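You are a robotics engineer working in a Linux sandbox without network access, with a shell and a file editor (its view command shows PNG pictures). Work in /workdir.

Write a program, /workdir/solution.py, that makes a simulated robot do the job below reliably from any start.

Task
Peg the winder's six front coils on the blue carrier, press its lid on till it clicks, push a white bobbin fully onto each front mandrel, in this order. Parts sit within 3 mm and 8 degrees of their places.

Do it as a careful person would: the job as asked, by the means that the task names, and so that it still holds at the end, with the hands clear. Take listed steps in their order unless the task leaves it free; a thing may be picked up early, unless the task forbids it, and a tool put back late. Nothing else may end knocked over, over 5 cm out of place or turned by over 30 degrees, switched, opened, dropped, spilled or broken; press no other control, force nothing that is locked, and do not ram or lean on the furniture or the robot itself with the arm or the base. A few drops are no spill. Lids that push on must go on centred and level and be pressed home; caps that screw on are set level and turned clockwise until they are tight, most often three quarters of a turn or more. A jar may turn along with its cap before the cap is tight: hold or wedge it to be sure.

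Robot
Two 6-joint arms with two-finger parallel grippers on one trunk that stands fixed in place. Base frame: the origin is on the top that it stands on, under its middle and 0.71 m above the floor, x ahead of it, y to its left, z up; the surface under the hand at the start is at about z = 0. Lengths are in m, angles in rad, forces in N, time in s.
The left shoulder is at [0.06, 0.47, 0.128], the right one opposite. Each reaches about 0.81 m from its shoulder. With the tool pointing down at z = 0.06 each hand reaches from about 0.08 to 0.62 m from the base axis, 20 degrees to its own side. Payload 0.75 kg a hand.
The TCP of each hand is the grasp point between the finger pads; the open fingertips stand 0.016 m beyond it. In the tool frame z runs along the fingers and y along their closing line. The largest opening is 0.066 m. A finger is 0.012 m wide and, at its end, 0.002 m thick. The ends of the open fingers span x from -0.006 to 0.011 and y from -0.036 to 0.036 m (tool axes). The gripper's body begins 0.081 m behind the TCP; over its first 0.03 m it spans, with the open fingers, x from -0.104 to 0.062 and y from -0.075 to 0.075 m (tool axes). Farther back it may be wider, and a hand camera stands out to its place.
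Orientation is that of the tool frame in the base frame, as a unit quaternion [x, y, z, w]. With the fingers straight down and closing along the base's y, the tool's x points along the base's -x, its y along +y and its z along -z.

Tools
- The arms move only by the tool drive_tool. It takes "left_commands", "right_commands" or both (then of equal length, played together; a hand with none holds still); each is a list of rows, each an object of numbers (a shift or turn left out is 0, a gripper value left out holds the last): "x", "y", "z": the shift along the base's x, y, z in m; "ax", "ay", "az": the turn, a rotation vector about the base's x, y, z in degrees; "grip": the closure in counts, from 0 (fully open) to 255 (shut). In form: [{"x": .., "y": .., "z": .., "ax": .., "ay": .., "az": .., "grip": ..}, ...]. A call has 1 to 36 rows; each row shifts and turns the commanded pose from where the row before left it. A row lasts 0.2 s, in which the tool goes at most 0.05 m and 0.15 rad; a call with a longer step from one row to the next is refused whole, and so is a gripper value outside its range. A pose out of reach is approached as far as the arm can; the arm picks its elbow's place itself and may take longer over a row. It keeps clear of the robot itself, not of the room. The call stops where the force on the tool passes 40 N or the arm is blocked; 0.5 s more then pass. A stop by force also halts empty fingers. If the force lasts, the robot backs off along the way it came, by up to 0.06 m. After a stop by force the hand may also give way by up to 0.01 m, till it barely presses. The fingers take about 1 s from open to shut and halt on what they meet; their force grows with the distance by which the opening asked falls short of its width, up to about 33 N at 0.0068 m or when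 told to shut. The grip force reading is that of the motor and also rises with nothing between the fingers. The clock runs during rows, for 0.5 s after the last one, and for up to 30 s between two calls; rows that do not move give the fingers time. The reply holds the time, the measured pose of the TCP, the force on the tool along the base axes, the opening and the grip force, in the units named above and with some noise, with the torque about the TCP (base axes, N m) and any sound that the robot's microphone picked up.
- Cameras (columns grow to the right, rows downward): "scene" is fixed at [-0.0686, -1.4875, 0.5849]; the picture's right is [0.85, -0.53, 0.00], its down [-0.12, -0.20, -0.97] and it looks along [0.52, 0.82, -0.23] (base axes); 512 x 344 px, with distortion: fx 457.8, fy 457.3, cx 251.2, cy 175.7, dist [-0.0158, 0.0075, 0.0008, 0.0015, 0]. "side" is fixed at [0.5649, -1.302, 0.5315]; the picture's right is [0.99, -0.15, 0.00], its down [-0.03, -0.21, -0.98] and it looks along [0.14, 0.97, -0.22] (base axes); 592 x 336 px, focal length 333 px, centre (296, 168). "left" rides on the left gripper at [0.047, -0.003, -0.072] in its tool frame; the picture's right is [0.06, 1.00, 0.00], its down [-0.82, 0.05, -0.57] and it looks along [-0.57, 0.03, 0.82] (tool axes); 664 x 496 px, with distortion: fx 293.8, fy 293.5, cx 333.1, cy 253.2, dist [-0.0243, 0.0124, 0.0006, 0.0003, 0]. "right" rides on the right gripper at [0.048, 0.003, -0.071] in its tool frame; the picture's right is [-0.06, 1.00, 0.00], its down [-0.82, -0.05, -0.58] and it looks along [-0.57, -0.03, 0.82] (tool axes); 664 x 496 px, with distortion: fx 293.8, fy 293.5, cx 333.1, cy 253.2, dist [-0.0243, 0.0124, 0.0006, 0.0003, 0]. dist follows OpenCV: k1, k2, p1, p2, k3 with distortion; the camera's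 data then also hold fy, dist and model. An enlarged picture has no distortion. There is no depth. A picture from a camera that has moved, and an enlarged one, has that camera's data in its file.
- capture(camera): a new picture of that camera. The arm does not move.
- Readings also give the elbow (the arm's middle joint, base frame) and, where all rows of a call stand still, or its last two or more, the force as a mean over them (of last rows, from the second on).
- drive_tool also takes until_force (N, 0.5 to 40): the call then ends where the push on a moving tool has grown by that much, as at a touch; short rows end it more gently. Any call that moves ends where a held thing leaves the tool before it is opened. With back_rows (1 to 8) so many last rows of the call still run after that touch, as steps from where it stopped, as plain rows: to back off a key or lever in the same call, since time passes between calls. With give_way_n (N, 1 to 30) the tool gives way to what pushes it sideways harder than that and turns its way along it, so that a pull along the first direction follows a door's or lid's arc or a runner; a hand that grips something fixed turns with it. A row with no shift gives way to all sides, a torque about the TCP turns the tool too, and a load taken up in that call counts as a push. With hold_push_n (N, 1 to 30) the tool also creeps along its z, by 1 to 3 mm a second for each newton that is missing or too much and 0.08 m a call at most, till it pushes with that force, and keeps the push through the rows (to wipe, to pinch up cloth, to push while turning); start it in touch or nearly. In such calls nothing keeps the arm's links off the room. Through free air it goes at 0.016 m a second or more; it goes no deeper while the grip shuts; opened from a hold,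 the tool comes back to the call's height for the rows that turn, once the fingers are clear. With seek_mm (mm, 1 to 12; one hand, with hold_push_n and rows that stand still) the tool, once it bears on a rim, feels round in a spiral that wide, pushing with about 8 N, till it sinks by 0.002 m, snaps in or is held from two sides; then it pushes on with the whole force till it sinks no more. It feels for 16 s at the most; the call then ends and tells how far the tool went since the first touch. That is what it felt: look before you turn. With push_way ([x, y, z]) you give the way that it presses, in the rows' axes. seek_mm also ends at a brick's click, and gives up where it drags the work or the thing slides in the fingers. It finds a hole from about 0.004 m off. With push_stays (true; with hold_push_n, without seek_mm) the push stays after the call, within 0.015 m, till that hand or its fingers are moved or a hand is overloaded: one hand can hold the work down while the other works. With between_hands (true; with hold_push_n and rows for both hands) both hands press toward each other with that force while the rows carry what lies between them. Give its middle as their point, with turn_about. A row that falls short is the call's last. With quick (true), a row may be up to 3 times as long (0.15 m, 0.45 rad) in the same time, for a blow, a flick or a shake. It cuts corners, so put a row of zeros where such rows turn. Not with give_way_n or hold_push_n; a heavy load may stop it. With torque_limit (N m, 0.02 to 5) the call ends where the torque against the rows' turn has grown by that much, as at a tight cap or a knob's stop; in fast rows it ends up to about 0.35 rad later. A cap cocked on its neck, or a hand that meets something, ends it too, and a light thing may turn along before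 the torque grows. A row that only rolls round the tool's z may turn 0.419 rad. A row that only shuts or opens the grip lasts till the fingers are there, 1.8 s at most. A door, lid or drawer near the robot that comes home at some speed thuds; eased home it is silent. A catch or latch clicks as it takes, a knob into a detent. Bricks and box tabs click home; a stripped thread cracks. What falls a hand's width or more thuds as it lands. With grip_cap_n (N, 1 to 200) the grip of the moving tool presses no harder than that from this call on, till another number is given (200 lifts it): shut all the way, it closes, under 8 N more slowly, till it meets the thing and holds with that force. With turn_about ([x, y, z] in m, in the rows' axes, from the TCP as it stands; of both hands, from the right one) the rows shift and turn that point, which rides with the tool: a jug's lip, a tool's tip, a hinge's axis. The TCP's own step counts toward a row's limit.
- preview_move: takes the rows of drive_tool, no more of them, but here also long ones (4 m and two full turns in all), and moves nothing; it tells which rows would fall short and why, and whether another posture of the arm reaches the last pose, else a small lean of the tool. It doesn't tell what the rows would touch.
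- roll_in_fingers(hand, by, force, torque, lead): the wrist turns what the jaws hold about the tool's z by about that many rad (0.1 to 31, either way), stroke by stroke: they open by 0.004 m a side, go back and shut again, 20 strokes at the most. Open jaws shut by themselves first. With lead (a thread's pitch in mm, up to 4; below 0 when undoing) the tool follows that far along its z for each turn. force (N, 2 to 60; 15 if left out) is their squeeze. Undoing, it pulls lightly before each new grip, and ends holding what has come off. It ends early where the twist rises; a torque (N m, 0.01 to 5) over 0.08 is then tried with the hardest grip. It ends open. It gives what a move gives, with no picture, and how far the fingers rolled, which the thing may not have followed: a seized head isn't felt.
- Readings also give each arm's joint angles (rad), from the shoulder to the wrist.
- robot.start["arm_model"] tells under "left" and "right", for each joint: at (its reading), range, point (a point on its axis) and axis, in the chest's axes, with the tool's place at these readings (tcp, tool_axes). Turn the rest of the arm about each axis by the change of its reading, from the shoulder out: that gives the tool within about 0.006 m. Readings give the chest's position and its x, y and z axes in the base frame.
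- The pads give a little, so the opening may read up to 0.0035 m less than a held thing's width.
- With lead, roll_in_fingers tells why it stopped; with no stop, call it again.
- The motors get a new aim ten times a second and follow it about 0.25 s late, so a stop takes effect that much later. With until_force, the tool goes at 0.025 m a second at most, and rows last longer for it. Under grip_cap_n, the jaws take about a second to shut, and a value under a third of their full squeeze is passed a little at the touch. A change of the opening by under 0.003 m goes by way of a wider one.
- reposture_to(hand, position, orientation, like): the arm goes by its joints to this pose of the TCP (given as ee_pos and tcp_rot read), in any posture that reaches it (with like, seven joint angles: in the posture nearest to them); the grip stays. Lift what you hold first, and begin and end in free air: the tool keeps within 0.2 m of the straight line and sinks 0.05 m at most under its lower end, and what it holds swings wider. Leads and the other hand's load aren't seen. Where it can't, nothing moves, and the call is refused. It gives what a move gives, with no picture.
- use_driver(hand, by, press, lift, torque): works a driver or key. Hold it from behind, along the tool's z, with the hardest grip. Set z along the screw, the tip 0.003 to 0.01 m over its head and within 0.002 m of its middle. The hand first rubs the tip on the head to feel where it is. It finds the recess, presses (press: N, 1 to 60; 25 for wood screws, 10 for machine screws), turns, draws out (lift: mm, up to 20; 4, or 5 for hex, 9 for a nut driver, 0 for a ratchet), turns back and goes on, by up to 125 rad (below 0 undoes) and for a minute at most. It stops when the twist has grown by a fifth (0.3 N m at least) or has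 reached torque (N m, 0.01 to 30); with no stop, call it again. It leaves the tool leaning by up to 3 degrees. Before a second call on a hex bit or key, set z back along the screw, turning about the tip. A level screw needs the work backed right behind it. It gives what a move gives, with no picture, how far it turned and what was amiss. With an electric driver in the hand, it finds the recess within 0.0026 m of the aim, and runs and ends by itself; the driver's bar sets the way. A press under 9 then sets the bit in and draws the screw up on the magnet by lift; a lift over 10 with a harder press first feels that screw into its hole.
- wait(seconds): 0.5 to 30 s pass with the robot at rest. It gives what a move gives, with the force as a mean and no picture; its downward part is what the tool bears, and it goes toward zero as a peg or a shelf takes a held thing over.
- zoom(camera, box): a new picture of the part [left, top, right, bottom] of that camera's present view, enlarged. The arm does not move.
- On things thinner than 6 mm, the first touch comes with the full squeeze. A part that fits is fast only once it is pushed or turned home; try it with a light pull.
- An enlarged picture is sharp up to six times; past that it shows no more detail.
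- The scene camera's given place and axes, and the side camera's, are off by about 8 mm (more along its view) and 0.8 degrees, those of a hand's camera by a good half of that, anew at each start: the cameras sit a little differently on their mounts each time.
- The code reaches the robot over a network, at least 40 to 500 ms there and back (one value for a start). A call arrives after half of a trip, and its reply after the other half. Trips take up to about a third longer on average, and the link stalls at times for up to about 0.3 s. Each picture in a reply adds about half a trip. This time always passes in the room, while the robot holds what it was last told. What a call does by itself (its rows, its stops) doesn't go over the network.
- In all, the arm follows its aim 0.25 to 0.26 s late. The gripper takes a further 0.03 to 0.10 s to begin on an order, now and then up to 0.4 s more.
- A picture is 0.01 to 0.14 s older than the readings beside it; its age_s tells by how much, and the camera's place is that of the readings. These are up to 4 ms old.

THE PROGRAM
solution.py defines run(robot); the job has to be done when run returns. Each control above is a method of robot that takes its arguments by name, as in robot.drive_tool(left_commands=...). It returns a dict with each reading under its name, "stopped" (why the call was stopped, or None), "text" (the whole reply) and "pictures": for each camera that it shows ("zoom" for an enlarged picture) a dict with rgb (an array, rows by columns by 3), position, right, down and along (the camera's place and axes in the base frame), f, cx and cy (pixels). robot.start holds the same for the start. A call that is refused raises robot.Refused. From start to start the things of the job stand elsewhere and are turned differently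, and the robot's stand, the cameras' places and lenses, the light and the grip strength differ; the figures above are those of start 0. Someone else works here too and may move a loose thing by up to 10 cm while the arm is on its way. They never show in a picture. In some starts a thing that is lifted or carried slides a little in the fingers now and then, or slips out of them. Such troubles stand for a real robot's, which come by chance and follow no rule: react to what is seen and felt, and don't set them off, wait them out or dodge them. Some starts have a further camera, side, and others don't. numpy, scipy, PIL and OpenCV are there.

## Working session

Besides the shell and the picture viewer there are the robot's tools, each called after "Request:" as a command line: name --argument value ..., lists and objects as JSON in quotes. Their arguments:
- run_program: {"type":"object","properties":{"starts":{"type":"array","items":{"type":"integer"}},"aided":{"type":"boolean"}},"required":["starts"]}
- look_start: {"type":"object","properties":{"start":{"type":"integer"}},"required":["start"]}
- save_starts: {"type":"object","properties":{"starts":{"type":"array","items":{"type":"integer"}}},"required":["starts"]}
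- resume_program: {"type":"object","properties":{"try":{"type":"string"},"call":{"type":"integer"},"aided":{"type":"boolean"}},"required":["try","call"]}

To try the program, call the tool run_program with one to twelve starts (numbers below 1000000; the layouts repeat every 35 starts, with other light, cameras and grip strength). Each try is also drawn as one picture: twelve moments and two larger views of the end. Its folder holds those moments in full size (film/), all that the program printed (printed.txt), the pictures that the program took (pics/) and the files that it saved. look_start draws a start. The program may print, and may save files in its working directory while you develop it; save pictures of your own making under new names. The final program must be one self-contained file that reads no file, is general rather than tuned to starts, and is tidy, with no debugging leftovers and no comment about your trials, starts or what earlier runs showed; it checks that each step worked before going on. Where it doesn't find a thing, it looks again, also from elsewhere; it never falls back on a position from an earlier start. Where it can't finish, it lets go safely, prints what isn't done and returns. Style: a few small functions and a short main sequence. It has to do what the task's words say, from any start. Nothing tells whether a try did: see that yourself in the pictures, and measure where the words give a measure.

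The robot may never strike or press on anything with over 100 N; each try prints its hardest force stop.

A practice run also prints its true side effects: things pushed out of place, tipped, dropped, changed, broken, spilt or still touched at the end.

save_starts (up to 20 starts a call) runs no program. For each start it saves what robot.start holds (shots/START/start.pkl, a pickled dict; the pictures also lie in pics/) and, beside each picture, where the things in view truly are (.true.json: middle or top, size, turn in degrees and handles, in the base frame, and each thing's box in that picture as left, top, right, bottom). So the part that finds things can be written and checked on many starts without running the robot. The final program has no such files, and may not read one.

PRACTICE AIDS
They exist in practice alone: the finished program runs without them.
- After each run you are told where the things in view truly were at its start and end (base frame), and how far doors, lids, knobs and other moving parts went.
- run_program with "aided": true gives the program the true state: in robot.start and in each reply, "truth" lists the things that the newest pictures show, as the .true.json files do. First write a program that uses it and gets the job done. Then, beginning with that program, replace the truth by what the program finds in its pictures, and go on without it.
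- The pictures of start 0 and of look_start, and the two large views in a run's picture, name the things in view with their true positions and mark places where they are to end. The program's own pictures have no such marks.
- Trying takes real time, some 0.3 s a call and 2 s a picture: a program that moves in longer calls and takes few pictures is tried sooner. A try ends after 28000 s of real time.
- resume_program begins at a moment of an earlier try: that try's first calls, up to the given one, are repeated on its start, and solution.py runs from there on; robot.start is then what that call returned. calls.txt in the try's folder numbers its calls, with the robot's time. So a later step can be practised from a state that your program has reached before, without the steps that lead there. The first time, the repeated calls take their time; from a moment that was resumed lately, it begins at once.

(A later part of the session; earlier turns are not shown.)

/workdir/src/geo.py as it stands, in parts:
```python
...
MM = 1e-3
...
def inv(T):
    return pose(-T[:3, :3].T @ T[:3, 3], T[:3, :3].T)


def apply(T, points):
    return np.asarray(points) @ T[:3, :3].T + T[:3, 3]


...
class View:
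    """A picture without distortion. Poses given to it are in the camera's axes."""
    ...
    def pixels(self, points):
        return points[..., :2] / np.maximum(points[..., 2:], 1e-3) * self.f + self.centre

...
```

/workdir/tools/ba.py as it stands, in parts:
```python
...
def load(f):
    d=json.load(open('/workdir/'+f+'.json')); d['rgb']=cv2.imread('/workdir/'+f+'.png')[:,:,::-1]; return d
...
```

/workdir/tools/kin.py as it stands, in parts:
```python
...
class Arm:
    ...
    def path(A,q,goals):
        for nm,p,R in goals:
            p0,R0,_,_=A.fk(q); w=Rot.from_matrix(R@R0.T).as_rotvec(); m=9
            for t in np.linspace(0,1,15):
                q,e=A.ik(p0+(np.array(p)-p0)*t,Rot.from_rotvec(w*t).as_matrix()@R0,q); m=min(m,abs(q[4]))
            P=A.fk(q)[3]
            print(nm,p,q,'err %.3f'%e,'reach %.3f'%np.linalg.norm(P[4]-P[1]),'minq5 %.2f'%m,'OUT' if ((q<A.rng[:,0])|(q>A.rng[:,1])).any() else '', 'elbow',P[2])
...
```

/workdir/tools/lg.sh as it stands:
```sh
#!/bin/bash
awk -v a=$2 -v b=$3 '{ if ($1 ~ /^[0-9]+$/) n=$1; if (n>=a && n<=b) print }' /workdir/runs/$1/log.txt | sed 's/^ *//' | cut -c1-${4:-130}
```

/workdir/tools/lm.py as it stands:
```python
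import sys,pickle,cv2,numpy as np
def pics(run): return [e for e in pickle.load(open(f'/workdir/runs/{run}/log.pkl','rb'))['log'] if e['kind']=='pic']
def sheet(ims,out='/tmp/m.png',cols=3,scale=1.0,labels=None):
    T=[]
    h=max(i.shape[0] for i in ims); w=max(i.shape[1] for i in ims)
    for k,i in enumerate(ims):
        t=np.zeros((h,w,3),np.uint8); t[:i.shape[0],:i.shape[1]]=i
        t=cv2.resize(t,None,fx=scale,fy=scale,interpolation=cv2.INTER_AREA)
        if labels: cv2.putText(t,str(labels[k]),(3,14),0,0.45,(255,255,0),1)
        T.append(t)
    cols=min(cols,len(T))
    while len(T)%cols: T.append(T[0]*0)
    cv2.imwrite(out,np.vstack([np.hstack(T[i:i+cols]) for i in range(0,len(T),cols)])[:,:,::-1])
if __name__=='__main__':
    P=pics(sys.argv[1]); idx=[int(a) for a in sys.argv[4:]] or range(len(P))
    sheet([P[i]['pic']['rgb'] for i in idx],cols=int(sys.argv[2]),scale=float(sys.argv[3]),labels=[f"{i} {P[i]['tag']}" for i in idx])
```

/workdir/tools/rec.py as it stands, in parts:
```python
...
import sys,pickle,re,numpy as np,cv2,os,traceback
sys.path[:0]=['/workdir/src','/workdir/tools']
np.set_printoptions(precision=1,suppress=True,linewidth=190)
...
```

```bash
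cd /workdir; cat runs/022_start5/log.txt | cut -c1-150 | head -260
```

```text
1 rest r t 2.2 [ 231.8 -370.4  316.7] F [-0.7  0.3 -2.3] w 66.1 0.0  
> find_stations l call 1
2 face l t 7.2 [296.1  99.5 245.5] F [0.7 0.1 1.9] w 45.1 0.0  
    find_fingers -> 1.0000
  look v001 coil sh 0.97 [-15.2  16.1  25.8   0.4  -2.5  -0.7] at [440.8 116.1 242.2]
5 face l t 9.0 [350.9 120.2 261.2] F [ 0.7 -3.7 -0.1] w 45.1 0.1  
  look v002 coil sh 0.89 [ 0.7 -0.7 -0.3  0.2  0.1  0.2] at [440.3 116.4 236.2]
  look v003 coil sh 0.37 [ 6.1  3.2  0.9 -1.2  1.5  2.1] at [441.2 219.8 230.1]
8 rest l t 14.1 [234.9 370.4 327.2] F [ 0.7 -1.8  1.8] w 45.1 0.0  
> find_stations r call 8
9 face r t 17.1 [ 295.7 -371.4  248.3] F [-0.5  0.1  1.3] w 45.3 0.1  
    find_fingers -> 1.0000
  look v004 coil sh 0.97 [-2.1 12.1 17.8 -2.3  0.2  4.1] at [ 432.8 -357.9  229.1]
12 face r t 19.0 [ 342.4 -363.7  252.5] F [-1.1 -1.5 -1.2] w 45.3 0.1  
  look v005 coil sh 0.89 [ 3.1 -0.3 -1.9  0.5  0.7 -0.5] at [ 431.4 -364.4  225.6]
  look v006 coil sh 0.02 [ 1.5 18.4 -5.3 -0.2 -0.7  0. ] at [ 426.4 -445.2  225. ]
> park_lid r call 14
  > take r lid call 14
    > find r lid call 14
15 hover r t 23.4 [251.9 -92.1 166.8] F [-2.9 -3.  -1.6] w 45.3 0.1  
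          sightings [(276, -74)] tray 0.354
        look v007 lid sh 0.87 [ 0.4 -0.7  3.3  2.6  1.8  1.2] at [276.7 -75.3  43.7]
      lean 0
    > grab r lid call 17
18 grab r t 26.6 [275.4 -68.9  88.8] F [-0.8  0.3  1.2] w 53.0 0.1  
      look v008 lid sh 0.91 [ 3.1  1.7  0.5 -1.1 -0.2 -0.4] at [270.8 -72.1  43.4]
20 approach r t 28.1 [271.7 -69.9  64.8] F [0.1 1.4 1.2] w 53.0 0.0  
        approach 1 calls, miss [ 0.5  0.3 -0.5 -0.1  0.  -0.1]
21 grab r t 29.9 [271.5 -69.4  46.3] F [0.2 0.1 2.7] w 53.0 0.1  
22 grab r t 31.3 [270.7 -68.9  46.3] F [0.9 1.9 6.2] w 43.1 23.9  
23 lift r t 32.5 [271.7 -67.7  64. ] F [ 0.3  0.9 -3. ] w 43.1 23.6  
24 lift r t 33.8 [271.9 -64.8 123.3] F [ 0.6  0.4 -2.9] w 43.0 23.9  
      look v009 lid sh 0.95 [ 1.8  1.6 -1.2 -1.4  2.9  0. ] at [270.2 -69.1 121.5]
      load [  1.7  -0.  -14.2  -1.3   2.9   0.1]
  > put_down r lid call 25
26 put_down r t 37.5 [ 105.7 -200.3   80.6] F [1.  0.1 0.2] w 43.0 23.8  
27 touch_down r t 38.4 [ 105.4 -200.3   75.5] F [1.  0.5 1.3] w 43.0 23.7  
28 touch_down r t 41.7 [ 105.4 -200.9   53.5] F [0.  0.5 0.3] w 43.0 23.9 stopped in row 13 (right hand): the force on the tool changed by as much as 
29 let_go r t 42.6 [ 104.9 -203.6   54. ] F [-0.2 -0.3  0.5] w 53.3 0.1  
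30 let_go r t 44.4 [ 101.5 -201.6   86.9] F [ 0.   0.2 -2.5] w 53.3 0.1  
31 rest r t 47.8 [ 234.1 -364.8  315.5] F [ 0.4  0.8 -1. ] w 53.3 0.1  
> draw_carrier l call 31
    > find l carrier call 31
32 hover l t 50.7 [255.9  81.8 164.2] F [-2.   3.  -1.7] w 45.1 0.1  
          sightings [(308, 96)] tray 0.360
        look v010 carrier sh 0.71 [-8.3  1.  -1.4 -2.3  0.2 -0.4] at [316.3  94.9  31.4]
    lean 0
  > grab l carrier call 34
35 grab l t 53.0 [284.   54.4  70.4] F [ 0.5 -0.6  1. ] w 16.2 0.1  
    look v011 carrier sh 0.16 [-0.  -4.9  1.2  5.1  2.4 -1.7] at [313.9  85.6  29.2]
    !! TROUBLE at 36 in grab : the carrier was not seen where it was expected | 
37  l t 54.6 [284.   54.6  69.3] F [-0.5 -0.7  1.2] w 35.1 0.1  
38  l t 56.4 [285.4  51.8 110.5] F [-0.2 -1.1 -1.7] w 35.1 0.1  
> draw_carrier l call 38
    > find l carrier call 38
39 hover l t 57.7 [279.3  87.6 168.8] F [ 3.3 -4.1  0.7] w 35.1 0.1  
          sightings [] tray 0.356
41 hover l t 59.6 [163.6  87.9 260.3] F [-0.2 -0.3 -1.5] w 35.1 0.2  
          sightings [(232, 86)] tray 0.370
        look v012 carrier sh 0.70 [-7.1 -1.  -1.4 -2.  -1.5 -0.6] at [238.8  84.   31.4]
44 hover l t 61.8 [233.5  77.6 161.6] F [-0.2  0.1  1.1] w 35.1 0.0  
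          sightings [(231, 82)] tray 0.362
        look v013 carrier sh 0.79 [-2.4 -2.4 -0.6 -3.1 -1.  -0.1] at [233.1  80.   30.6]
    lean 0
  > grab l carrier call 46
47 grab l t 64.0 [198.1  40.5  72.1] F [ 0.1 -0.4  1.4] w 16.1 0.1  
    look v014 carrier sh 0.77 [-1.7  0.4  2.   0.4 -1.   0.5] at [231.1  74.6  28.6]
49 approach l t 65.9 [197.5  37.4  45. ] F [-0.6  0.1  1.8] w 16.1 0.1  
50 approach l t 67.1 [200.9  36.8  46.1] F [ 0.4 -1.4  0.7] w 16.1 0.0  
51 approach l t 68.3 [200.4  38.8  45.7] F [-0.1 -0.9  1.2] w 16.1 0.0  
52 approach l t 69.5 [198.   37.   46.5] F [-0.5 -0.9  1.2] w 16.1 0.0  
53 approach l t 70.7 [199.1  38.1  45.6] F [-1.3  0.   1.5] w 16.1 0.0  
      approach 5 calls, miss [-0.4  0.  -0.  -0.1 -0.1 -0. ]
54 grab l t 72.4 [199.6  38.6  30. ] F [ 0.5 -0.4  1.3] w 16.1 0.1  
55 grab l t 73.4 [199.6  38.9  29.4] F [0.5 0.9 2.4] w 7.1 23.8  
56 draw_carrier l t 76.0 [180.1 -40.   29.1] F [-0.1  6.5 -1.2] w 7.1 24.3  
57 let_go l t 77.8 [180.1 -40.   29.1] F [-1.8  2.8 -0.3] w 16.7 0.0  
58 let_go l t 79.3 [180.1 -43.   65.7] F [-0.7 -0.9 -2.5] w 16.7 0.1  
> move_coil l call 58
  > pull_coil l call 58
59 face l t 83.3 [368.3 112.  243.7] F [-0.2 -0.4  1.3] w 44.8 0.1  
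    look v015 coil sh 0.99 [-0.  -0.5 -0.2  0.4 -0.1  0.4] at [440.1 116.1 236.3]
    > grab l coil call 60
61 grab l t 84.7 [395.3 118.1 239.4] F [-2.   3.7  0.3] w 34.7 0.0  
      look v016 coil sh 0.86 [-0.3 -1.   0.1  0.1  0.7 -0.1] at [440.2 115.5 236.4]
63 approach l t 86.2 [418.6 114.6 238.7] F [-2.3  2.8  0.3] w 34.7 0.2  
64 approach l t 87.4 [418.5 114.7 239.1] F [-2.1  4.4  1.8] w 34.7 0.1  
65 approach l t 88.5 [418.3 116.4 239.7] F [-1.8  2.6  0.9] w 34.7 0.1  
66 approach l t 89.7 [418.7 115.1 239.3] F [-1.4  2.4 -0.8] w 34.7 0.0  
        approach 4 calls, miss [-0.5 -0.7 -0.4 -0.   0.2 -0.1]
67 grab l t 91.5 [435.4 114.7 239. ] F [-1.8  3.1  0.2] w 34.7 0.1  
68 grab l t 92.6 [436.8 115.9 238.1] F [-2.9  3.9 -0.8] w 23.0 24.0  
69 slide l t 93.4 [436.8 116.  238.1] F [ 5.2 -2.6 -1.6] w 23.0 23.4  
70 slide l t 94.9 [434.1 116.1 237.8] F [14.4 -1.1  3.7] w 23.0 24.6  
71 slide l t 95.7 [433.2 116.4 237.7] F [19.5 -6.1  2.1] w 23.0 24.2  
72 slide l t 96.4 [430.7 116.5 238. ] F [18.4 -6.1  1.8] w 23.0 24.3  
73 slide l t 97.2 [428.5 116.6 238.2] F [19.6 -6.4  1.6] w 23.0 24.0  
74 slide l t 98.0 [426.5 116.6 238. ] F [18.9 -6.6  0. ] w 23.0 24.0  
75 slide l t 98.7 [424.8 116.4 238.3] F [18.6 -5.6  1.3] w 23.0 24.1  
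76 slide l t 99.5 [396.4  95.4 234.7] F [ 0.7 -2.9  0.3] w 23.0 23.9  
      slide -> 0.0404
77 face l t 100.4 [366.2 115.4 238.6] F [ 2.  -3.5  0.1] w 23.0 24.4  
  > peg_coil l call 77
        > find l carrier call 77
78 hover l t 104.1 [200.9   4.3 163.7] F [-2.3  4.6  0. ] w 23.0 24.4  
              sightings [(203, 11)] tray 0.366
            look v017 carrier sh 0.68 [ 1.2 -1.8  0.3 -2.4 -2.  -0.2] at [202.8   9.2  29.7]
81 peg_coil l t 106.4 [236.4  52.3  70.6] F [-0.1  0.   0.8] w 23.0 23.9  
      look v018 coil sh 0.85 [-0.6  0.1  0.7  0.1 -0.8  0. ] at [235.7  53.   66.5]
      load [ -1.2   0.  -12.    0.1  -1.    0. ]
    look v019 carrier sh 0.88 [ 1.2  0.8  0.6 -0.7 -1.2  0.8] at [197.5   5.   28.9]
84 approach l t 108.7 [216.8  47.1  51.9] F [-0.8  0.   0.7] w 23.0 24.3  
85 approach l t 110.0 [217.5  45.7  52.7] F [ 0.3 -1.   1.8] w 23.0 24.1  
86 approach l t 111.2 [217.8  48.5  51.1] F [ 0.3 -0.9  1.9] w 23.0 24.0  
87 approach l t 112.4 [219.6  46.3  52.5] F [-0.1 -0.7  1.5] w 23.0 24.1  
88 approach l t 113.6 [219.1  46.4  50.2] F [0.9 0.2 2.2] w 23.0 24.0  
89 approach l t 114.7 [219.8  47.   51.3] F [0.3 0.  1.4] w 23.0 24.2  
      approach 6 calls, miss [-0.8 -0.5  0.5 -0.2  0.  -0.1]
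90 peg_coil l t 117.9 [220.8  47.9  31.4] F [-1.4  2.4  5.5] w 23.0 24.5  
91 let_go l t 118.8 [222.   48.4  28.3] F [-0.3  0.1  1.3] w 35.0 0.1  
92 let_go l t 120.4 [221.5  45.9  63.6] F [-1.  -0.5 -2.6] w 35.0 0.2  
    look v020 coil sh 0.81 [-0.7  0.2  2.4  1.   2.8 -0.5] at [219.3  48.7  27.8]
> move_coil l call 93
  > pull_coil l call 93
94 face l t 124.4 [367.2  11.8 233.1] F [ 0.2 -1.   1.6] w 44.8 0.0  
    look v021 coil sh 0.97 [ 0.2  1.5 -1.3  0.1  0.5  0.2] at [439.1  18.1 236. ]
    > grab l coil call 95
96 grab l t 126.1 [394.6  18.7 241.5] F [-1.5  3.8  0.6] w 34.8 0.0  
      look v022 coil sh 0.87 [ 0.9 -0.5 -0.5 -0.  -0.1  0.2] at [438.5  17.8 235.6]
98 approach l t 127.6 [416.4  15.5 236.9] F [-1.   3.8  0.4] w 34.8 0.2  
99 approach l t 128.8 [417.7  19.2 237.8] F [-2.   5.4 -0.6] w 34.8 0.0  
100 approach l t 129.9 [417.5  19.2 238.9] F [-1.7  4.7  0.3] w 34.8 0.1  
101 approach l t 131.1 [417.2  17.3 236.7] F [-1.6  4.2  0. ] w 34.8 0.1  
        approach 4 calls, miss [ 0.7 -0.6 -0.2 -0.1 -0.4 -0.2]
102 grab l t 132.8 [432.7  16.1 236.8] F [-1.1  4.   0.1] w 34.8 0.0  
103 grab l t 134.0 [434.3  17.7 236.3] F [-4.2  5.7  0. ] w 23.4 23.6  
104 slide l t 134.8 [434.3  17.8 236.2] F [ 3.1 -3.9  0. ] w 23.3 24.4  
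105 slide l t 136.3 [432.   18.  235.9] F [11.9 -1.7  4.4] w 23.3 23.6  
106 slide l t 137.1 [431.3  18.  236. ] F [ 17.1 -10.2   3.3] w 23.3 24.2  
107 slide l t 137.9 [430.   18.2 236.4] F [17.  -9.1  1.6] w 23.3 24.2  
108 slide l t 138.7 [428.9  18.1 236.4] F [ 18.5 -10.2   1.7] w 23.3 24.1  
109 slide l t 139.5 [427.1  18.2 236.4] F [18.4 -9.9  1.3] w 23.3 23.6  
110 slide l t 140.2 [425.6  18.1 236.1] F [ 16.9 -10.1   1.7] w 23.3 24.2  
111 slide l t 141.0 [424.4  18.1 236.4] F [ 18.7 -10.4   3.2] w 23.3 23.6  
112 slide l t 141.7 [422.8  18.  236.4] F [ 18.2 -11.1   3.2] w 23.3 23.5  
113 slide l t 142.5 [395.    3.9 232.4] F [ 0.8 -4.6 -1. ] w 23.3 24.2  
      slide -> 0.0393
114 face l t 143.5 [354.1  11.8 236. ] F [ 1.7 -4.4 -0.1] w 23.3 24.2  
  > peg_coil l call 114
        > find l carrier call 114
115 hover l t 147.0 [202.2   7.6 165.6] F [-2.3  5.2  0. ] w 23.0 23.8  
              sightings [(199, 12)] tray 0.366
            look v023 carrier sh 0.68 [-2.3 -2.2 -0.1 -2.3 -2.7 -0.5] at [202.3   9.8  30.1]
118 peg_coil l t 149.6 [189.6  51.1  72.4] F [-0.2  0.3  1.6] w 23.0 23.5  
      look v024 coil sh 0.91 [-1.2 -0.2  1.1 -1.1 -0.9 -1. ] at [190.2  51.7  67.1]
      load [ -2.3  -0.  -10.8  -0.8  -0.6  -0.8]
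    look v025 carrier sh 0.82 [-1.6 -0.1  0.8 -0.9  0.3  0.9] at [198.3   4.8  29.3]
121 approach l t 152.1 [175.8  47.6  52.3] F [0.4 0.5 1.9] w 23.0 24.3  
122 approach l t 153.2 [177.6  47.7  54.2] F [ 1.  -0.5  1.4] w 23.0 24.3  
      approach 2 calls, miss [-0.2 -0.  -1.3 -0.1  0.   0.1]
123 peg_coil l t 156.4 [178.4  47.3  32.2] F [-0.9  2.   5.9] w 23.0 24.3  
124 let_go l t 157.4 [178.5  47.7  29.8] F [-0.4 -0.7  0.8] w 35.2 0.0  
125 let_go l t 158.9 [178.5  45.7  65.4] F [-0.9 -1.2 -1.9] w 35.2 0.1  
    look v026 coil sh 0.76 [-0.9 -1.   2.4  1.2  1.8 -0. ] at [178.7  47.6  27.7]
127 rest l t 163.3 [237.5 364.8 326.1] F [ 0.  -1.6  1.4] w 35.2 0.1  
> move_coil r call 127
  > pull_coil r call 127
128 face r t 167.7 [360.  -66.5 223.2] F [-0.2  0.6  1.8] w 45.1 0.1  
    look v027 coil sh 0.93 [-1.3  0.  -2.2 -0.8 -0.2  0.3] at [429.5 -63.6 227.7]
    > grab r coil call 129
130 grab r t 169.2 [385.8 -64.7 230.9] F [-1.2 -4.6 -0.2] w 35.2 0.1  
      look v028 coil sh 0.76 [ 0.1  0.2 -0.1  0.3  0.5  0.1] at [429.5 -64.1 227.4]
132 approach r t 170.7 [408.8 -63.4 230.1] F [-1.4 -4.7 -0.3] w 35.2 0.1  
133 approach r t 171.9 [408.  -66.1 231.9] F [-2.  -3.2 -0.1] w 35.2 0.0  
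134 approach r t 173.0 [408.8 -64.3 230.6] F [-1.8 -4.4  0.6] w 35.2 0.1  
        approach 3 calls, miss [-0.2  0.5  0.3  0.  -0.   0. ]
135 grab r t 174.8 [423.8 -63.6 230.7] F [-1.7 -3.1  0. ] w 35.2 0.0  
136 grab r t 175.8 [425.7 -64.9 230.6] F [-3.2 -3.5  0.7] w 23.4 23.8  
137 slide r t 176.5 [425.7 -64.8 230.6] F [3.8 4.1 0.3] w 23.4 24.0  
138 slide r t 178.1 [423.1 -64.4 230.3] F [14.2  4.8  6.7] w 23.4 24.1  
139 slide r t 178.8 [422.5 -64.7 230.5] F [18.6  9.1  3.6] w 23.4 23.9  
140 slide r t 179.6 [420.8 -64.6 230.6] F [19.4 10.7  4.1] w 23.4 24.4  
141 slide r t 180.4 [418.5 -64.4 230.4] F [19.8  9.5  3.9] w 23.4 24.1  
142 slide r t 181.1 [416.3 -64.6 230.5] F [18.9  8.2  4.6] w 23.4 24.5  
143 slide r t 181.9 [414.4 -64.6 230.6] F [20.   8.9  2.4] w 23.4 24.1  
144 slide r t 182.6 [394.8 -55.2 226. ] F [1.4 2.9 0.1] w 23.4 24.1  
      slide -> 0.0309
145 face r t 183.7 [343.4 -56.  226.9] F [ 0.7  3.2 -0.5] w 23.4 24.3  
  > peg_coil r call 145
        > find r carrier call 145
146 hover r t 187.3 [199.8   5.1 164.8] F [-1.5 -5.  -1.1] w 23.2 24.0  
              sightings [(192, 13)] tray 0.356
            look v029 carrier sh 0.70 [-2.1 -3.   0.9 -0.9 -1.7 -0. ] at [194.5   9.9  29.1]
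149 peg_coil r t 190.1 [225.1   3.5  66.8] F [0.1 1.2 1.6] w 23.2 23.8  
      look v030 coil sh 0.81 [ 0.5 -0.2  1.8 -0.  -1.1  0.1] at [222.4   3.8  61.1]
      load [  0.7  -0.1 -10.4  -0.4  -1.    0.1]
    look v031 carrier sh 0.84 [ 0.8  1.  -0.7  0.2 -1.  -0.3] at [190.1   9.3  29.9]
152 approach r t 192.2 [214.6   7.   53.6] F [0.9 0.4 0.8] w 23.2 23.7  
153 approach r t 193.4 [214.2   9.3  53. ] F [0.5 0.9 2.1] w 23.2 23.8  
154 approach r t 194.6 [212.9   8.5  54. ] F [0.1 0.2 0.2] w 23.2 24.4  
155 approach r t 195.7 [216.1   8.4  52.9] F [-0.3  0.6  0.5] w 23.2 24.0  
156 approach r t 196.9 [213.7   8.9  51.9] F [0.1 0.3 1.7] w 23.2 24.5  
157 approach r t 198.0 [212.4   7.8  53.3] F [1.3 0.8 0.4] w 23.2 24.4  
      approach 6 calls, miss [ 1.  -0.1  0.3  0.   0.   0.2]
158 peg_coil r t 200.0 [211.4   7.8  48.5] F [ 0.1 -0.6  2.2] w 23.2 24.2 stopped in row 7 (right hand): the force on the tool changed by as much as w
    !! TROUBLE at 158 in peg_coil : a coil did not go onto its peg | ght hand): the force on the tool changed by as muc
159  r t 201.8 [212.2   9.2  86.4] F [-0.1  0.6  1. ] w 23.2 24.0  
> move_coil r call 159
  > peg_coil r call 159
        > find r carrier call 159
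160 hover r t 202.9 [195.8  10.9 166.6] F [0.2 0.3 1.1] w 23.2 23.0  
              sightings [(191, 13)] tray 0.356
            look v032 carrier sh 0.72 [-2.1 -3.1  0.8 -0.9 -1.4  0.1] at [193.5   9.7  29.2]
163 peg_coil r t 205.3 [224.2   5.6  66.2] F [-0.2  0.4  0.6] w 23.2 24.1  
      look v033 coil sh 0.81 [-0.  -0.  -0.2  0.2 -0.1  0.1] at [221.3   5.9  60.8]
      load [  0.7  -0.1 -10.6  -0.1  -1.1   0.2]
    look v034 carrier sh 0.77 [ 0.   0.8  0.6 -0.3  0.3 -0.4] at [190.4   8.9  28.7]
166 approach r t 207.4 [215.4   6.   53.3] F [-0.5 -0.6  1.2] w 23.2 23.9  
167 approach r t 208.6 [214.1   7.3  50.4] F [-0.4  1.   0.1] w 23.2 23.7  
      approach 2 calls, miss [0.4 0.1 1.1 0.  0.3 0.1]
168 peg_coil r t 211.9 [214.5   7.3  33.2] F [-0.9  0.   0.5] w 23.2 24.1 stopped in row 13 (right hand): the force on the tool changed by as much as 
169 let_go r t 212.9 [213.2   5.5  33.2] F [ 0.6 -1.   0.2] w 35.4 0.1  
170 let_go r t 214.7 [214.6   7.4  66.6] F [-0.4  0.4 -1.7] w 35.4 0.1  
    look v035 coil sh 0.80 [ 0.1 -0.2 -0.2 -0.1  0.5 -0.1] at [211.3   7.4  28.8]
> move_coil r call 171
  > pull_coil r call 171
172 face r t 219.1 [ 355.5 -160.1  234.9] F [-0.5  0.1  1.8] w 45.5 0.0  
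    look v036 coil sh 0.96 [-0.1 -0.1 -0.9 -0.7  0.   0.4] at [ 430.8 -163.7  226.5]
    > grab r coil call 173
174 grab r t 220.5 [ 386.6 -166.3  229.5] F [-1.9 -2.6  1. ] w 35.4 0.2  
      look v037 coil sh 0.78 [ 0.3  0.6 -0.5  0.3  0.2  0.1] at [ 430.2 -163.9  226.2]
176 approach r t 222.3 [ 409.9 -162.   228.9] F [-1.  -1.8  0.2] w 35.4 0.0  
177 approach r t 223.4 [ 408.9 -165.2  230.2] F [-1.6 -2.8  0. ] w 35.4 0.1  
178 approach r t 224.6 [ 409.2 -164.6  229.2] F [-1.4 -3.5  0.8] w 35.4 0.2  
        approach 3 calls, miss [-0.   0.  -0.1 -0.1  0.1  0.3]
179 grab r t 226.3 [ 425.8 -164.2  229.1] F [-2.2 -2.4  0.3] w 35.4 0.1  
180 grab r t 227.3 [ 426.9 -165.   229.7] F [-2.6 -2.9 -0.1] w 23.6 24.1  
181 slide r t 228.1 [ 426.9 -164.9  229.8] F [4.4 2.4 0.1] w 23.6 24.0  
182 slide r t 229.6 [ 424.3 -164.7  229.4] F [13.9  0.5  4.6] w 23.6 23.9  
183 slide r t 230.4 [ 422.9 -164.7  229.4] F [19.   5.5  3. ] w 23.6 23.9  
184 slide r t 231.1 [ 420.9 -164.6  229.5] F [18.2  5.5  2.4] w 23.6 23.6  
185 slide r t 231.9 [ 418.8 -164.5  229.6] F [19.9  5.8  2.8] w 23.6 24.3  
186 slide r t 232.6 [ 416.5 -164.6  229.9] F [19.1  5.6  3.3] w 23.6 23.8  
187 slide r t 233.4 [ 414.9 -164.5  229.6] F [18.6  5.   2.5] w 23.6 23.6  
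188 slide r t 234.2 [ 393.  -149.1  224.5] F [-0.4  2.3 -0.2] w 23.7 23.6  
      slide -> 0.0339
189 face r t 235.1 [ 355.  -161.7  227.5] F [1.4 2.3 0.5] w 23.6 24.1  
  > peg_coil r call 189
        > find r carrier call 189
190 hover r t 238.8 [193.2   5.7 163.1] F [-2.5 -5.1  0.2] w 23.6 23.9  
              sightings [(191, 13)] tray 0.356
            look v038 carrier sh 0.72 [-2.8 -3.2  1.  -1.2 -1.5 -0.2] at [194.3  10.3  29. ]
193 peg_coil r t 241.4 [184.    4.9  67.5] F [0.2 0.8 1.6] w 23.6 24.2  
      look v039 coil sh 0.79 [ 0.9 -0.5  1.   0.5  0.1  0.5] at [180.5   5.5  63.1]
      load [  1.5  -0.1 -11.7   0.6   0.1   0.2]
    look v040 carrier sh 0.78 [ 0.8 -0.7 -0.  -0.2  0.5 -0.5] at [190.1   7.4  28.9]
196 approach r t 243.6 [173.3   8.6  51.5] F [1.  0.4 1.4] w 23.6 24.1  
      approach 1 calls, miss [-0.2  0.6 -0.7  0.1  0.4 -0.1]
197 peg_coil r t 245.2 [173.9   8.1  47.9] F [0.1 1.3 0. ] w 23.6 23.7 stopped in row 5 (right hand): the force on the tool changed by as much as was 
    !! TROUBLE at 197 in peg_coil : a coil did not go onto its peg | ght hand): the force on the tool changed by as muc
```

View /workdir/runs/022_start5/film.png

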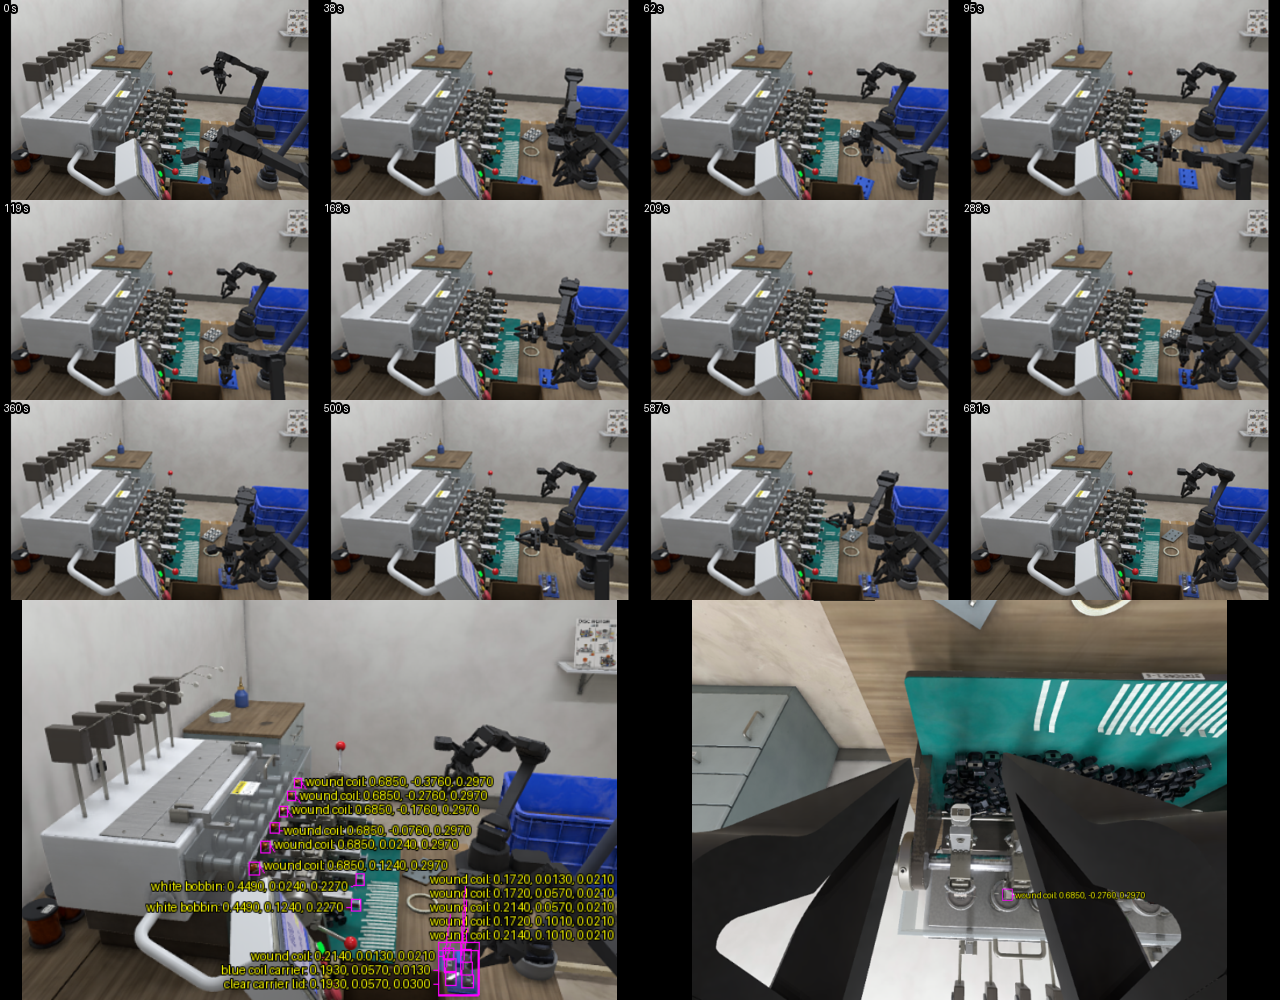

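```bash
cd /workdir; grep -n "TROUBLE" runs/022_start*/log.txt | cut -c1-170; grep -n "> mount_bobbin" runs/022_start0/log.txt; cat runs/022_start5/printed.txt | head
```

```text
runs/022_start0/log.txt:618:    !! TROUBLE at 466 in mount_bobbin : a bobbin did not go onto its mandrel | ght hand): the force on the tool passed its limit 
runs/022_start0/log.txt:623:      !! TROUBLE at 468 in regard_load : the bobbin was not seen where it was expected | 
runs/022_start0/log.txt:628:      !! TROUBLE at 470 in regard_load : the bobbin was not seen where it was expected | 
runs/022_start0/log.txt:633:      !! TROUBLE at 472 in regard_load : the bobbin was not seen where it was expected | 
runs/022_start1/log.txt:175:      !! TROUBLE at 136 in face : the right hand was stopped on its way | ght hand): the held thing left the tool; the comma
runs/022_start1/log.txt:179:  !! TROUBLE at 138 in move_coil : a coil is lost | 
runs/022_start1/log.txt:183:  !! TROUBLE at 140 in move_coil : a coil is lost | 
runs/022_start1/log.txt:187:  !! TROUBLE at 142 in move_coil : a coil is lost | 
runs/022_start4/log.txt:26:      !! TROUBLE at 18 in grab : the lid was not seen where it was expected | 
runs/022_start4/log.txt:116:    !! TROUBLE at 85 in peg_coil : a coil did not go onto its peg | ft hand): the force on the tool changed by as much
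runs/022_start4/log.txt:576:      !! TROUBLE at 439 in grab : the fingers did not get round the bobbin | 
runs/022_start4/log.txt:648:      !! TROUBLE at 493 in grab : the fingers did not get round the bobbin | 
runs/022_start4/log.txt:672:      !! TROUBLE at 510 in grab : the fingers did not get round the bobbin | 
runs/022_start4/log.txt:698:      !! TROUBLE at 529 in grab : the fingers did not get round the bobbin | 
runs/022_start4/log.txt:722:      !! TROUBLE at 546 in grab : the fingers did not get round the bobbin | 
runs/022_start5/log.txt:51:    !! TROUBLE at 36 in grab : the carrier was not seen where it was expected | 
runs/022_start5/log.txt:206:    !! TROUBLE at 158 in peg_coil : a coil did not go onto its peg | ght hand): the force on the tool changed by as muc
runs/022_start5/log.txt:260:    !! TROUBLE at 197 in peg_coil : a coil did not go onto its peg | ght hand): the force on the tool changed by as muc
386:  > mount_bobbin l call 290
462:  > mount_bobbin l call 347
510:  > mount_bobbin r call 384
555:  > mount_bobbin r call 418
601:  > mount_bobbin r call 453
!! TROUBLE at 36 in grab : the carrier was not seen where it was expected | 
!! TROUBLE at 158 in peg_coil : a coil did not go onto its peg | ght hand): the force on the tool changed by as muc
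!! TROUBLE at 197 in peg_coil : a coil did not go onto its peg | ght hand): the force on the tool changed by as muc
```

```bash
cd /workdir; sed -n 596,622p runs/022_start0/log.txt | sed 's/^ *//' | cut -c1-140; echo; sed -n 555,580p runs/022_start0/log.txt | sed 's/^ *//' | cut -c1-140; for s in 0 4 5; do echo $s; grep -h -E "mandrel sh" runs/022_start$s/log.txt | sed 's/^ *//'; done
```

```text
450 grab r t 652.5 [ 219.9 -468.9   31.5] F [0.3 0.  4.3] w 22.8 33.0  
451 lift r t 653.9 [ 220.9 -468.9   48.8] F [-0.4  0.8 -1.9] w 22.8 33.5  
452 lift r t 655.5 [ 220.1 -469.6  106.1] F [-0.3  0.5 -1.5] w 22.8 32.7  
look v097 coil sh 0.76 [ 0.9  1.2 -0.7 -0.  -0.9 -0.3] at [ 216.7 -469.8  102.2]
load [  0.3  -0.3 -12.   -0.2  -0.8  -0.3]
> mount_bobbin r call 453
454 face r t 660.1 [ 320.2 -329.3  252.6] F [-0.3  1.1  1.3] w 23.1 33.1  
look v098 coil sh 0.88 [-0.4  0.8  0.1  0.9 -0.2  0.2] at [ 324.3 -329.   250.2]
load [ -0.1   0.5 -12.    0.8  -0.9  -0.1]
456 mount_bobbin r t 661.7 [ 348.2 -330.   255.1] F [-2.3 -1.6 -1.4] w 23.1 32.8  
look v099 mandrel sh 0.79 [ 0.4 -0.8  0.5 -0.4  0.1 -0.1] at [ 392.9 -328.3  232.3]
458 mount_bobbin r t 663.2 [ 368.1 -327.6  249.8] F [-2.  -2.2 -1.5] w 23.1 33.1  
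look v100 mandrel sh 0.53 [ 1.3  0.4  0.4 -0.6  1.2  0.1] at [ 392.8 -327.8  230.9]
460 approach r t 665.1 [ 371.1 -330.1  234.3] F [-7.4 -4.  -0.4] w 23.1 33.3  
461 approach r t 666.5 [ 371.  -327.9  233.7] F [-11.1  -5.1   0.5] w 23.1 32.9  
462 approach r t 667.9 [ 371.  -328.4  233.3] F [-11.1  -4.9   0.8] w 23.1 32.8  
approach 3 calls, miss [-0.3 -0.2 -0.4  0.1 -0.1  0. ]
463 mount_bobbin r t 669.3 [ 374.6 -327.2  229.6] F [-16.8  -6.   -1. ] w 22.9 33.2  
464 slide r t 670.2 [ 375.9 -326.   228.7] F [-19.4  -5.9  -0.3] w 22.6 32.7  
465 slide r t 672.0 [ 377.  -325.4  228.2] F [-35.2  -7.6  -2. ] w 22.5 33.0  
466 slide r t 673.3 [ 376.9 -325.7  228.2] F [-4.8 -0.8  0.7] w 22.5 33.4 stopped in row 1 (right hand): the force on the tool passed its li
slide -> 0.0023
!! TROUBLE at 466 in mount_bobbin : a bobbin did not go onto its mandrel | ght hand): the force on the tool passed its limit 
467  r t 675.3 [ 337.8 -327.1  229.6] F [ 2.6  2.4 -0.5] w 22.5 32.9  
> fit_bobbin r call 467
> take r bobbin call 467
look v101 coil sh 0.41 [ 2.3 -1.2 -3.4  1.   0.1  0.9] at [ 338.3 -327.8  224.9]

> mount_bobbin r call 418
419 face r t 615.3 [ 318.5 -230.3  251.6] F [0.6 1.2 2.2] w 22.7 33.2  
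look v090 coil sh 0.82 [ 0.2  0.4  0.2 -0.3 -0.3 -0.3] at [ 321.7 -229.9  249. ]
load [  0.1   0.4 -12.8  -0.4  -0.4  -0.2]
421 mount_bobbin r t 617.1 [ 349.9 -228.2  252.7] F [-1.  -2.6 -1.2] w 22.7 33.0  
look v091 mandrel sh 0.82 [ 0.8 -0.1 -4.5  0.9 -1.   0.1] at [ 388.  -228.   231.5]
423 mount_bobbin r t 618.6 [ 370.5 -230.5  254.1] F [-1.1 -2.7  0.4] w 22.7 32.5  
look v092 mandrel sh 0.70 [ 0.3  0.5 -0.1  0.1  0.4  0.2] at [ 392.4 -227.7  232.2]
425 approach r t 620.5 [ 373.3 -228.1  234.4] F [-2.2 -2.5  0.6] w 22.7 33.4  
approach 1 calls, miss [ 0.3 -0.   1.   0.3 -0.1 -0. ]
426 mount_bobbin r t 621.9 [ 376.5 -227.2  235.3] F [-10.2  -6.6   2.1] w 22.7 32.9  
427 slide r t 622.8 [ 377.4 -227.   235.1] F [-13.7  -7.3   2.4] w 22.7 32.9  
428 slide r t 624.8 [ 381.1 -226.8  235.3] F [-17.   -4.5   2.2] w 22.4 33.2  
429 slide r t 625.8 [ 383.1 -227.1  234.9] F [-17.6  -4.1   1.9] w 22.4 32.6  
430 slide r t 626.8 [ 384.5 -227.   235.1] F [-18.2  -4.7   1.2] w 22.4 33.0  
431 slide r t 627.7 [ 386.6 -226.9  235.2] F [-18.6  -4.9   1.2] w 22.4 32.5  
432 slide r t 628.7 [ 389.6 -226.9  235. ] F [-12.4  -1.9   1.2] w 22.4 33.4  
433 slide r t 629.7 [ 391.  -226.9  235.1] F [-21.1  -6.4   0.5] w 22.4 32.6  
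434 slide r t 630.6 [ 391.1 -226.9  235.1] F [-25.8  -8.1   1.4] w 22.4 32.8  
435 slide r t 632.4 [ 391.1 -227.   235. ] F [-17.6  -9.1   1.3] w 22.4 33.4  
slide -> 0.0146
436 let_go r t 634.5 [ 391.1 -227.4  235.3] F [-0.8 -0.4  1.2] w 34.9 0.1  
437 let_go r t 636.5 [ 359.7 -226.7  237.7] F [ 2.5  3.4 -1. ] w 34.9 0.2  
look v093 coil sh 0.82 [-0.2 -0.4  1.6  0.3  0.6  0.1] at [ 394.2 -228.1  232.3]
439 face r t 638.3 [ 316.1 -227.8  236.8] F [ 1.9  2.8 -0.7] w 34.9 0.1  
> fit_bobbin r call 439
0
look v066 mandrel sh 0.82 [-0.9  0.7 -0.6 -1.5  0.4 -0.5] at [377.3  54.6 235.1]
look v067 mandrel sh 0.75 [ 0.8 -0.8 -2.6  0.2  2.   0.4] at [375.2  54.  234.3]
look v077 mandrel sh 0.89 [ 0.2  0.4 -5.4 -0.2  0.2 -0.1] at [370.6 -43.8 234.9]
look v078 mandrel sh 0.59 [-0.7 -0.3  1.9 -0.3  2.4  0.3] at [377.9 -44.  236.6]
look v084 mandrel sh 0.77 [-0.4 -0.4 -0.6 -0.7  0.9  0.1] at [ 391.7 -128.4  232.3]
look v085 mandrel sh 0.68 [ 0.2  0.1 -0.6 -0.7  0.9  0.1] at [ 391.7 -128.2  232.1]
look v091 mandrel sh 0.82 [ 0.8 -0.1 -4.5  0.9 -1.   0.1] at [ 388.  -228.   231.5]
look v092 mandrel sh 0.70 [ 0.3  0.5 -0.1  0.1  0.4  0.2] at [ 392.4 -227.7  232.2]
look v099 mandrel sh 0.79 [ 0.4 -0.8  0.5 -0.4  0.1 -0.1] at [ 392.9 -328.3  232.3]
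look v100 mandrel sh 0.53 [ 1.3  0.4  0.4 -0.6  1.2  0.1] at [ 392.8 -327.8  230.9]
4
look v071 mandrel sh 0.80 [-0.2 -0.3 -5.7 -0.1  1.6 -0.3] at [375.5 115.1 224.9]
look v072 mandrel sh 0.71 [ 0.4 -0.2 -1.  -1.3  1.3 -0.2] at [380.3 115.  225.2]
look v082 mandrel sh 0.83 [ 0.2 -0.2 -5.8 -0.2 -2.6 -0.1] at [374.9  14.5 226.7]
look v083 mandrel sh 0.73 [ 0.7 -0.   0.  -0.9  0.2 -0.3] at [380.7  14.5 227.5]
look v096 mandrel sh 0.77 [-0.   1.1 -4.2 -0.3  1.3 -0. ] at [382.7 -76.  219.8]
look v097 mandrel sh 0.68 [-0.2 -0.5 -0.6 -1.   1.4  0.8] at [386.3 -76.5 220.5]
5
look v073 mandrel sh 0.80 [ 0.8  1.1 -5.6  0.4  1.9  0. ] at [434.6 116.6 236. ]
look v074 mandrel sh 0.70 [ 0.2  0.1 -0.9 -0.5  0.7  0.1] at [439.3 117.  236.3]
look v083 mandrel sh 0.78 [ 0.1  0.6 -4.8  0.2  2.2 -0. ] at [433.7  18.4 235.4]
look v084 mandrel sh 0.74 [ 0.1 -0.3 -0.3 -0.7  1.1 -0.1] at [438.2  18.3 235.8]
look v090 mandrel sh 0.85 [ 0.   0.  -3.8 -1.2 -1.3 -0.1] at [425.6 -63.9 227.6]
look v091 mandrel sh 0.64 [ 0.3  0.1 -0.7  0.8  0.7  0. ] at [428.8 -63.9 228.2]
look v097 mandrel sh 0.83 [ 0.  -0.6 -5.1 -0.9 -0.7 -0.2] at [ 425.1 -164.3  226.3]
look v098 mandrel sh 0.58 [ 0.5  0.4 -1.2  0.4  1.4  0.3] at [ 429.  -164.   226.8]
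look v104 mandrel sh 0.81 [-0.8  0.2 -1.6 -1.8  1.  -0.4] at [ 428.9 -264.1  226.3]
look v105 mandrel sh 0.67 [ 0.5 -0.6 -1.2  0.5 -0.1 -0.4] at [ 429.3 -264.4  225.9]
look v111 mandrel sh 0.71 [-1.  -0.3 -2.  -2.2  0.9 -0.3] at [ 429.8 -365.2  225.2]
look v112 mandrel sh 0.63 [ 1.2 -0.4 -0.9 -1.2  0.6 -0.2] at [ 430.9 -365.3  224.2]
```

```bash
cd /workdir; cat tools/mont.py; for s in 0; do v=$(grep -h -E "mandrel sh" runs/022_start$s/log.txt | awk '{print $2}' | awk 'NR%2==0'); f=""; for k in $v; do f="$f runs/022_start$s/$k.jpg"; done; python3 tools/mont.py /tmp/m.png 3 0.75 $f runs/022_start0/v098.jpg; done
```

```text
import sys
from PIL import Image, ImageDraw
def mont(files,out,cols=3,scale=1.0,rot=False):
    ims=[Image.open(f).convert('RGB') for f in files]
    if rot: ims=[im.rotate(180) for im in ims]
    w=int(max(i.width for i in ims)*scale); h=int(max(i.height for i in ims)*scale)
    W=Image.new('RGB',(w*min(cols,len(ims)),h*((len(ims)+cols-1)//cols)))
    for i,im in enumerate(ims):
        im=im.resize((int(im.width*scale),int(im.height*scale)),Image.LANCZOS)
        ImageDraw.Draw(im).text((3,3),files[i].split('/')[-1],fill=(255,255,0))
        W.paste(im,((i%cols)*w,(i//cols)*h))
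    W.save(out)
if __name__=='__main__':
    mont(sys.argv[4:],sys.argv[1],int(sys.argv[2]),float(sys.argv[3]))
```

View /tmp/m.png

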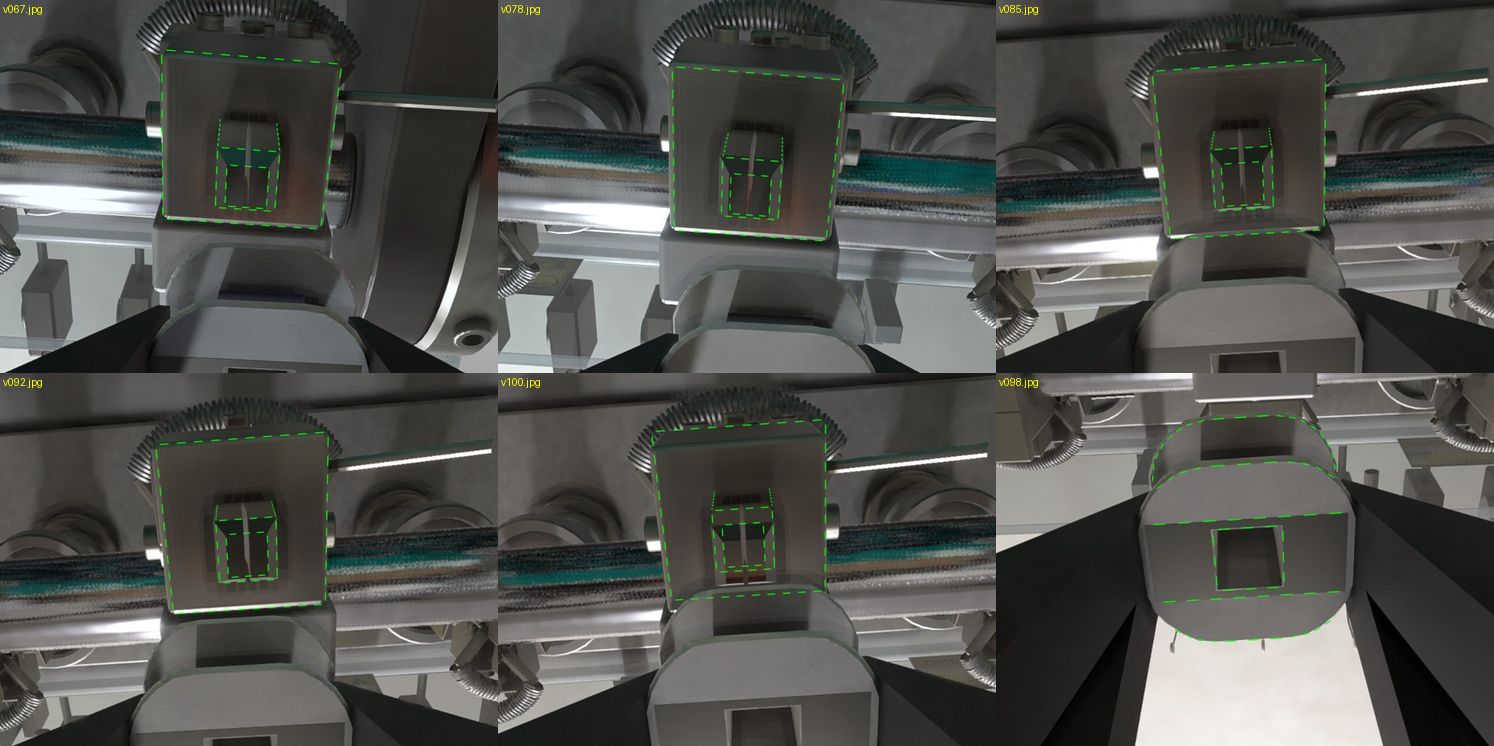

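```bash
cd /workdir; cat tools/ba.py; cat > /tmp/a.py <<'E'
import sys,pickle,glob; sys.path[:0]=['/workdir/src','/workdir/tools']
from job import *
from rec import draw,mmdeg
from lm import sheet
ims=[]
for d in ['022_start0','022_start4','022_start5']:
    L=pickle.load(open(f'runs/{d}/log.pkl','rb'))['log']
    M=[e for e in L if e.get('kind_')=='mandrel']
    for e in M[1:4:2]:
        v=View(e['pic']); T=inv(e['camera'])@e['found']
        # rectified view of the plane x=12 and of the front plane
        s=0.1
        yy,zz=np.meshgrid(np.arange(-20,20,s),np.arange(45,10,-s))
        P=np.stack([np.full_like(yy,12),yy,zz],-1)*MM
        px=v.pixels(apply(T,P)).astype(np.float32)
        im=cv2.remap(v.rgb,px,None,cv2.INTER_CUBIC)
        im=np.clip(im*1.8,0,255).astype(np.uint8)
        for z in range(15,45,5):
            r=int((45-z)/s); cv2.line(im,(0,r),(12,r),(255,255,0),1); cv2.putText(im,str(z),(14,r+4),0,0.4,(255,255,0))
        for y in (-12,12): c=int((y+20)/s); cv2.line(im,(c,0),(c,15),(255,255,0),1)
        ims.append(im)
sheet(ims,cols=3)
E
python3 /tmp/a.py
```

```text
import sys,json,pickle; sys.path[:0]=['/workdir/src','/workdir/tools']
from geo import *
from lm import pics,sheet
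from scipy.optimize import least_squares
np.set_printoptions(precision=2,suppress=True,linewidth=170)
def load(f):
    d=json.load(open('/workdir/'+f+'.json')); d['rgb']=cv2.imread('/workdir/'+f+'.png')[:,:,::-1]; return d
def camT(p):
    R=np.c_[p['right'],p['down'],p['along']]; u,_,v=np.linalg.svd(R); return pose(p['position'],u@v)
def draw(v,shape,T,im=None,col=(0,255,0),k=1):
    im=cv2.resize(v.rgb,None,fx=k,fy=k,interpolation=cv2.INTER_CUBIC) if im is None else im
    for a,b in v.pixels(apply(T,v.visible(shape,T))):
        m=((a+b)/2+.5)*k-.5; h=(b-a)*.25*k
        cv2.line(im,tuple(np.rint((m-h)*16).astype(int)),tuple(np.rint((m+h)*16).astype(int)),col,1,cv2.LINE_AA,4)
    return im
def bundle(make,par,free,views,Ts,reaches=(8,6,4,3,2,2),sig=1.0,priors=None,doubt=None):
    """make(par)->Shape with a constant number of pieces"""
    par=dict(par); Ts=list(Ts); p0=dict(par)
    for reach in reaches:
        S=make(par); n=len(S.ends); cor=[]
        D=[]
        for k in free:
            q=dict(par); q[k]+=1e-4; e=make(q).ends
            if len(e)!=n: q[k]-=2e-4; D.append(-(make(q).ends.mean(1)-S.ends.mean(1))/1e-4)
            else: D.append((e.mean(1)-S.ends.mean(1))/1e-4)
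        D=np.array(D); mid=S.ends.mean(1)
        for v,T in zip(views,Ts):
            e=v.visible(S,T); idx=np.array([np.argmin(np.abs(S.ends-x).sum((1,2))) for x in e])
            nm,off,cl=v.edges(v.pixels(apply(T,e)),reach)
            cor.append((idx,nm,v.pixels(apply(T,e.mean(1)))+nm*off[:,None],cl))
        def f(x):
            P=mid+np.tensordot(x[:len(free)],D,1); out=[]
            for i,(v,T,(idx,nm,tg,cl)) in enumerate(zip(views,Ts,cor)):
                y=x[len(free)+6*i:][:6]; T2=T@pose(y[:3]*MM,turn(y[3:]*.01))
                out.append(((tg-v.pixels(apply(T2,P[idx])))*nm).sum(1)*cl); out.append(y*.02)
            return np.concatenate(out+[(x[:len(free)]+[par[k]-p0[k] for k in free])/sig*.3])
        r=least_squares(f,np.zeros(len(free)+6*len(views)),loss='cauchy',f_scale=reach/3,max_nfev=15)
        for k,dx in zip(free,r.x): par[k]+=dx
        Ts=[T@pose(y[:3]*MM,turn(y[3:]*.01)) for T,y in zip(Ts,r.x[len(free):].reshape(-1,6))]
    print({k:round(float(v),2) for k,v in par.items()},'median res',np.median(np.abs(r.fun)).round(2))
    return par,Ts
```

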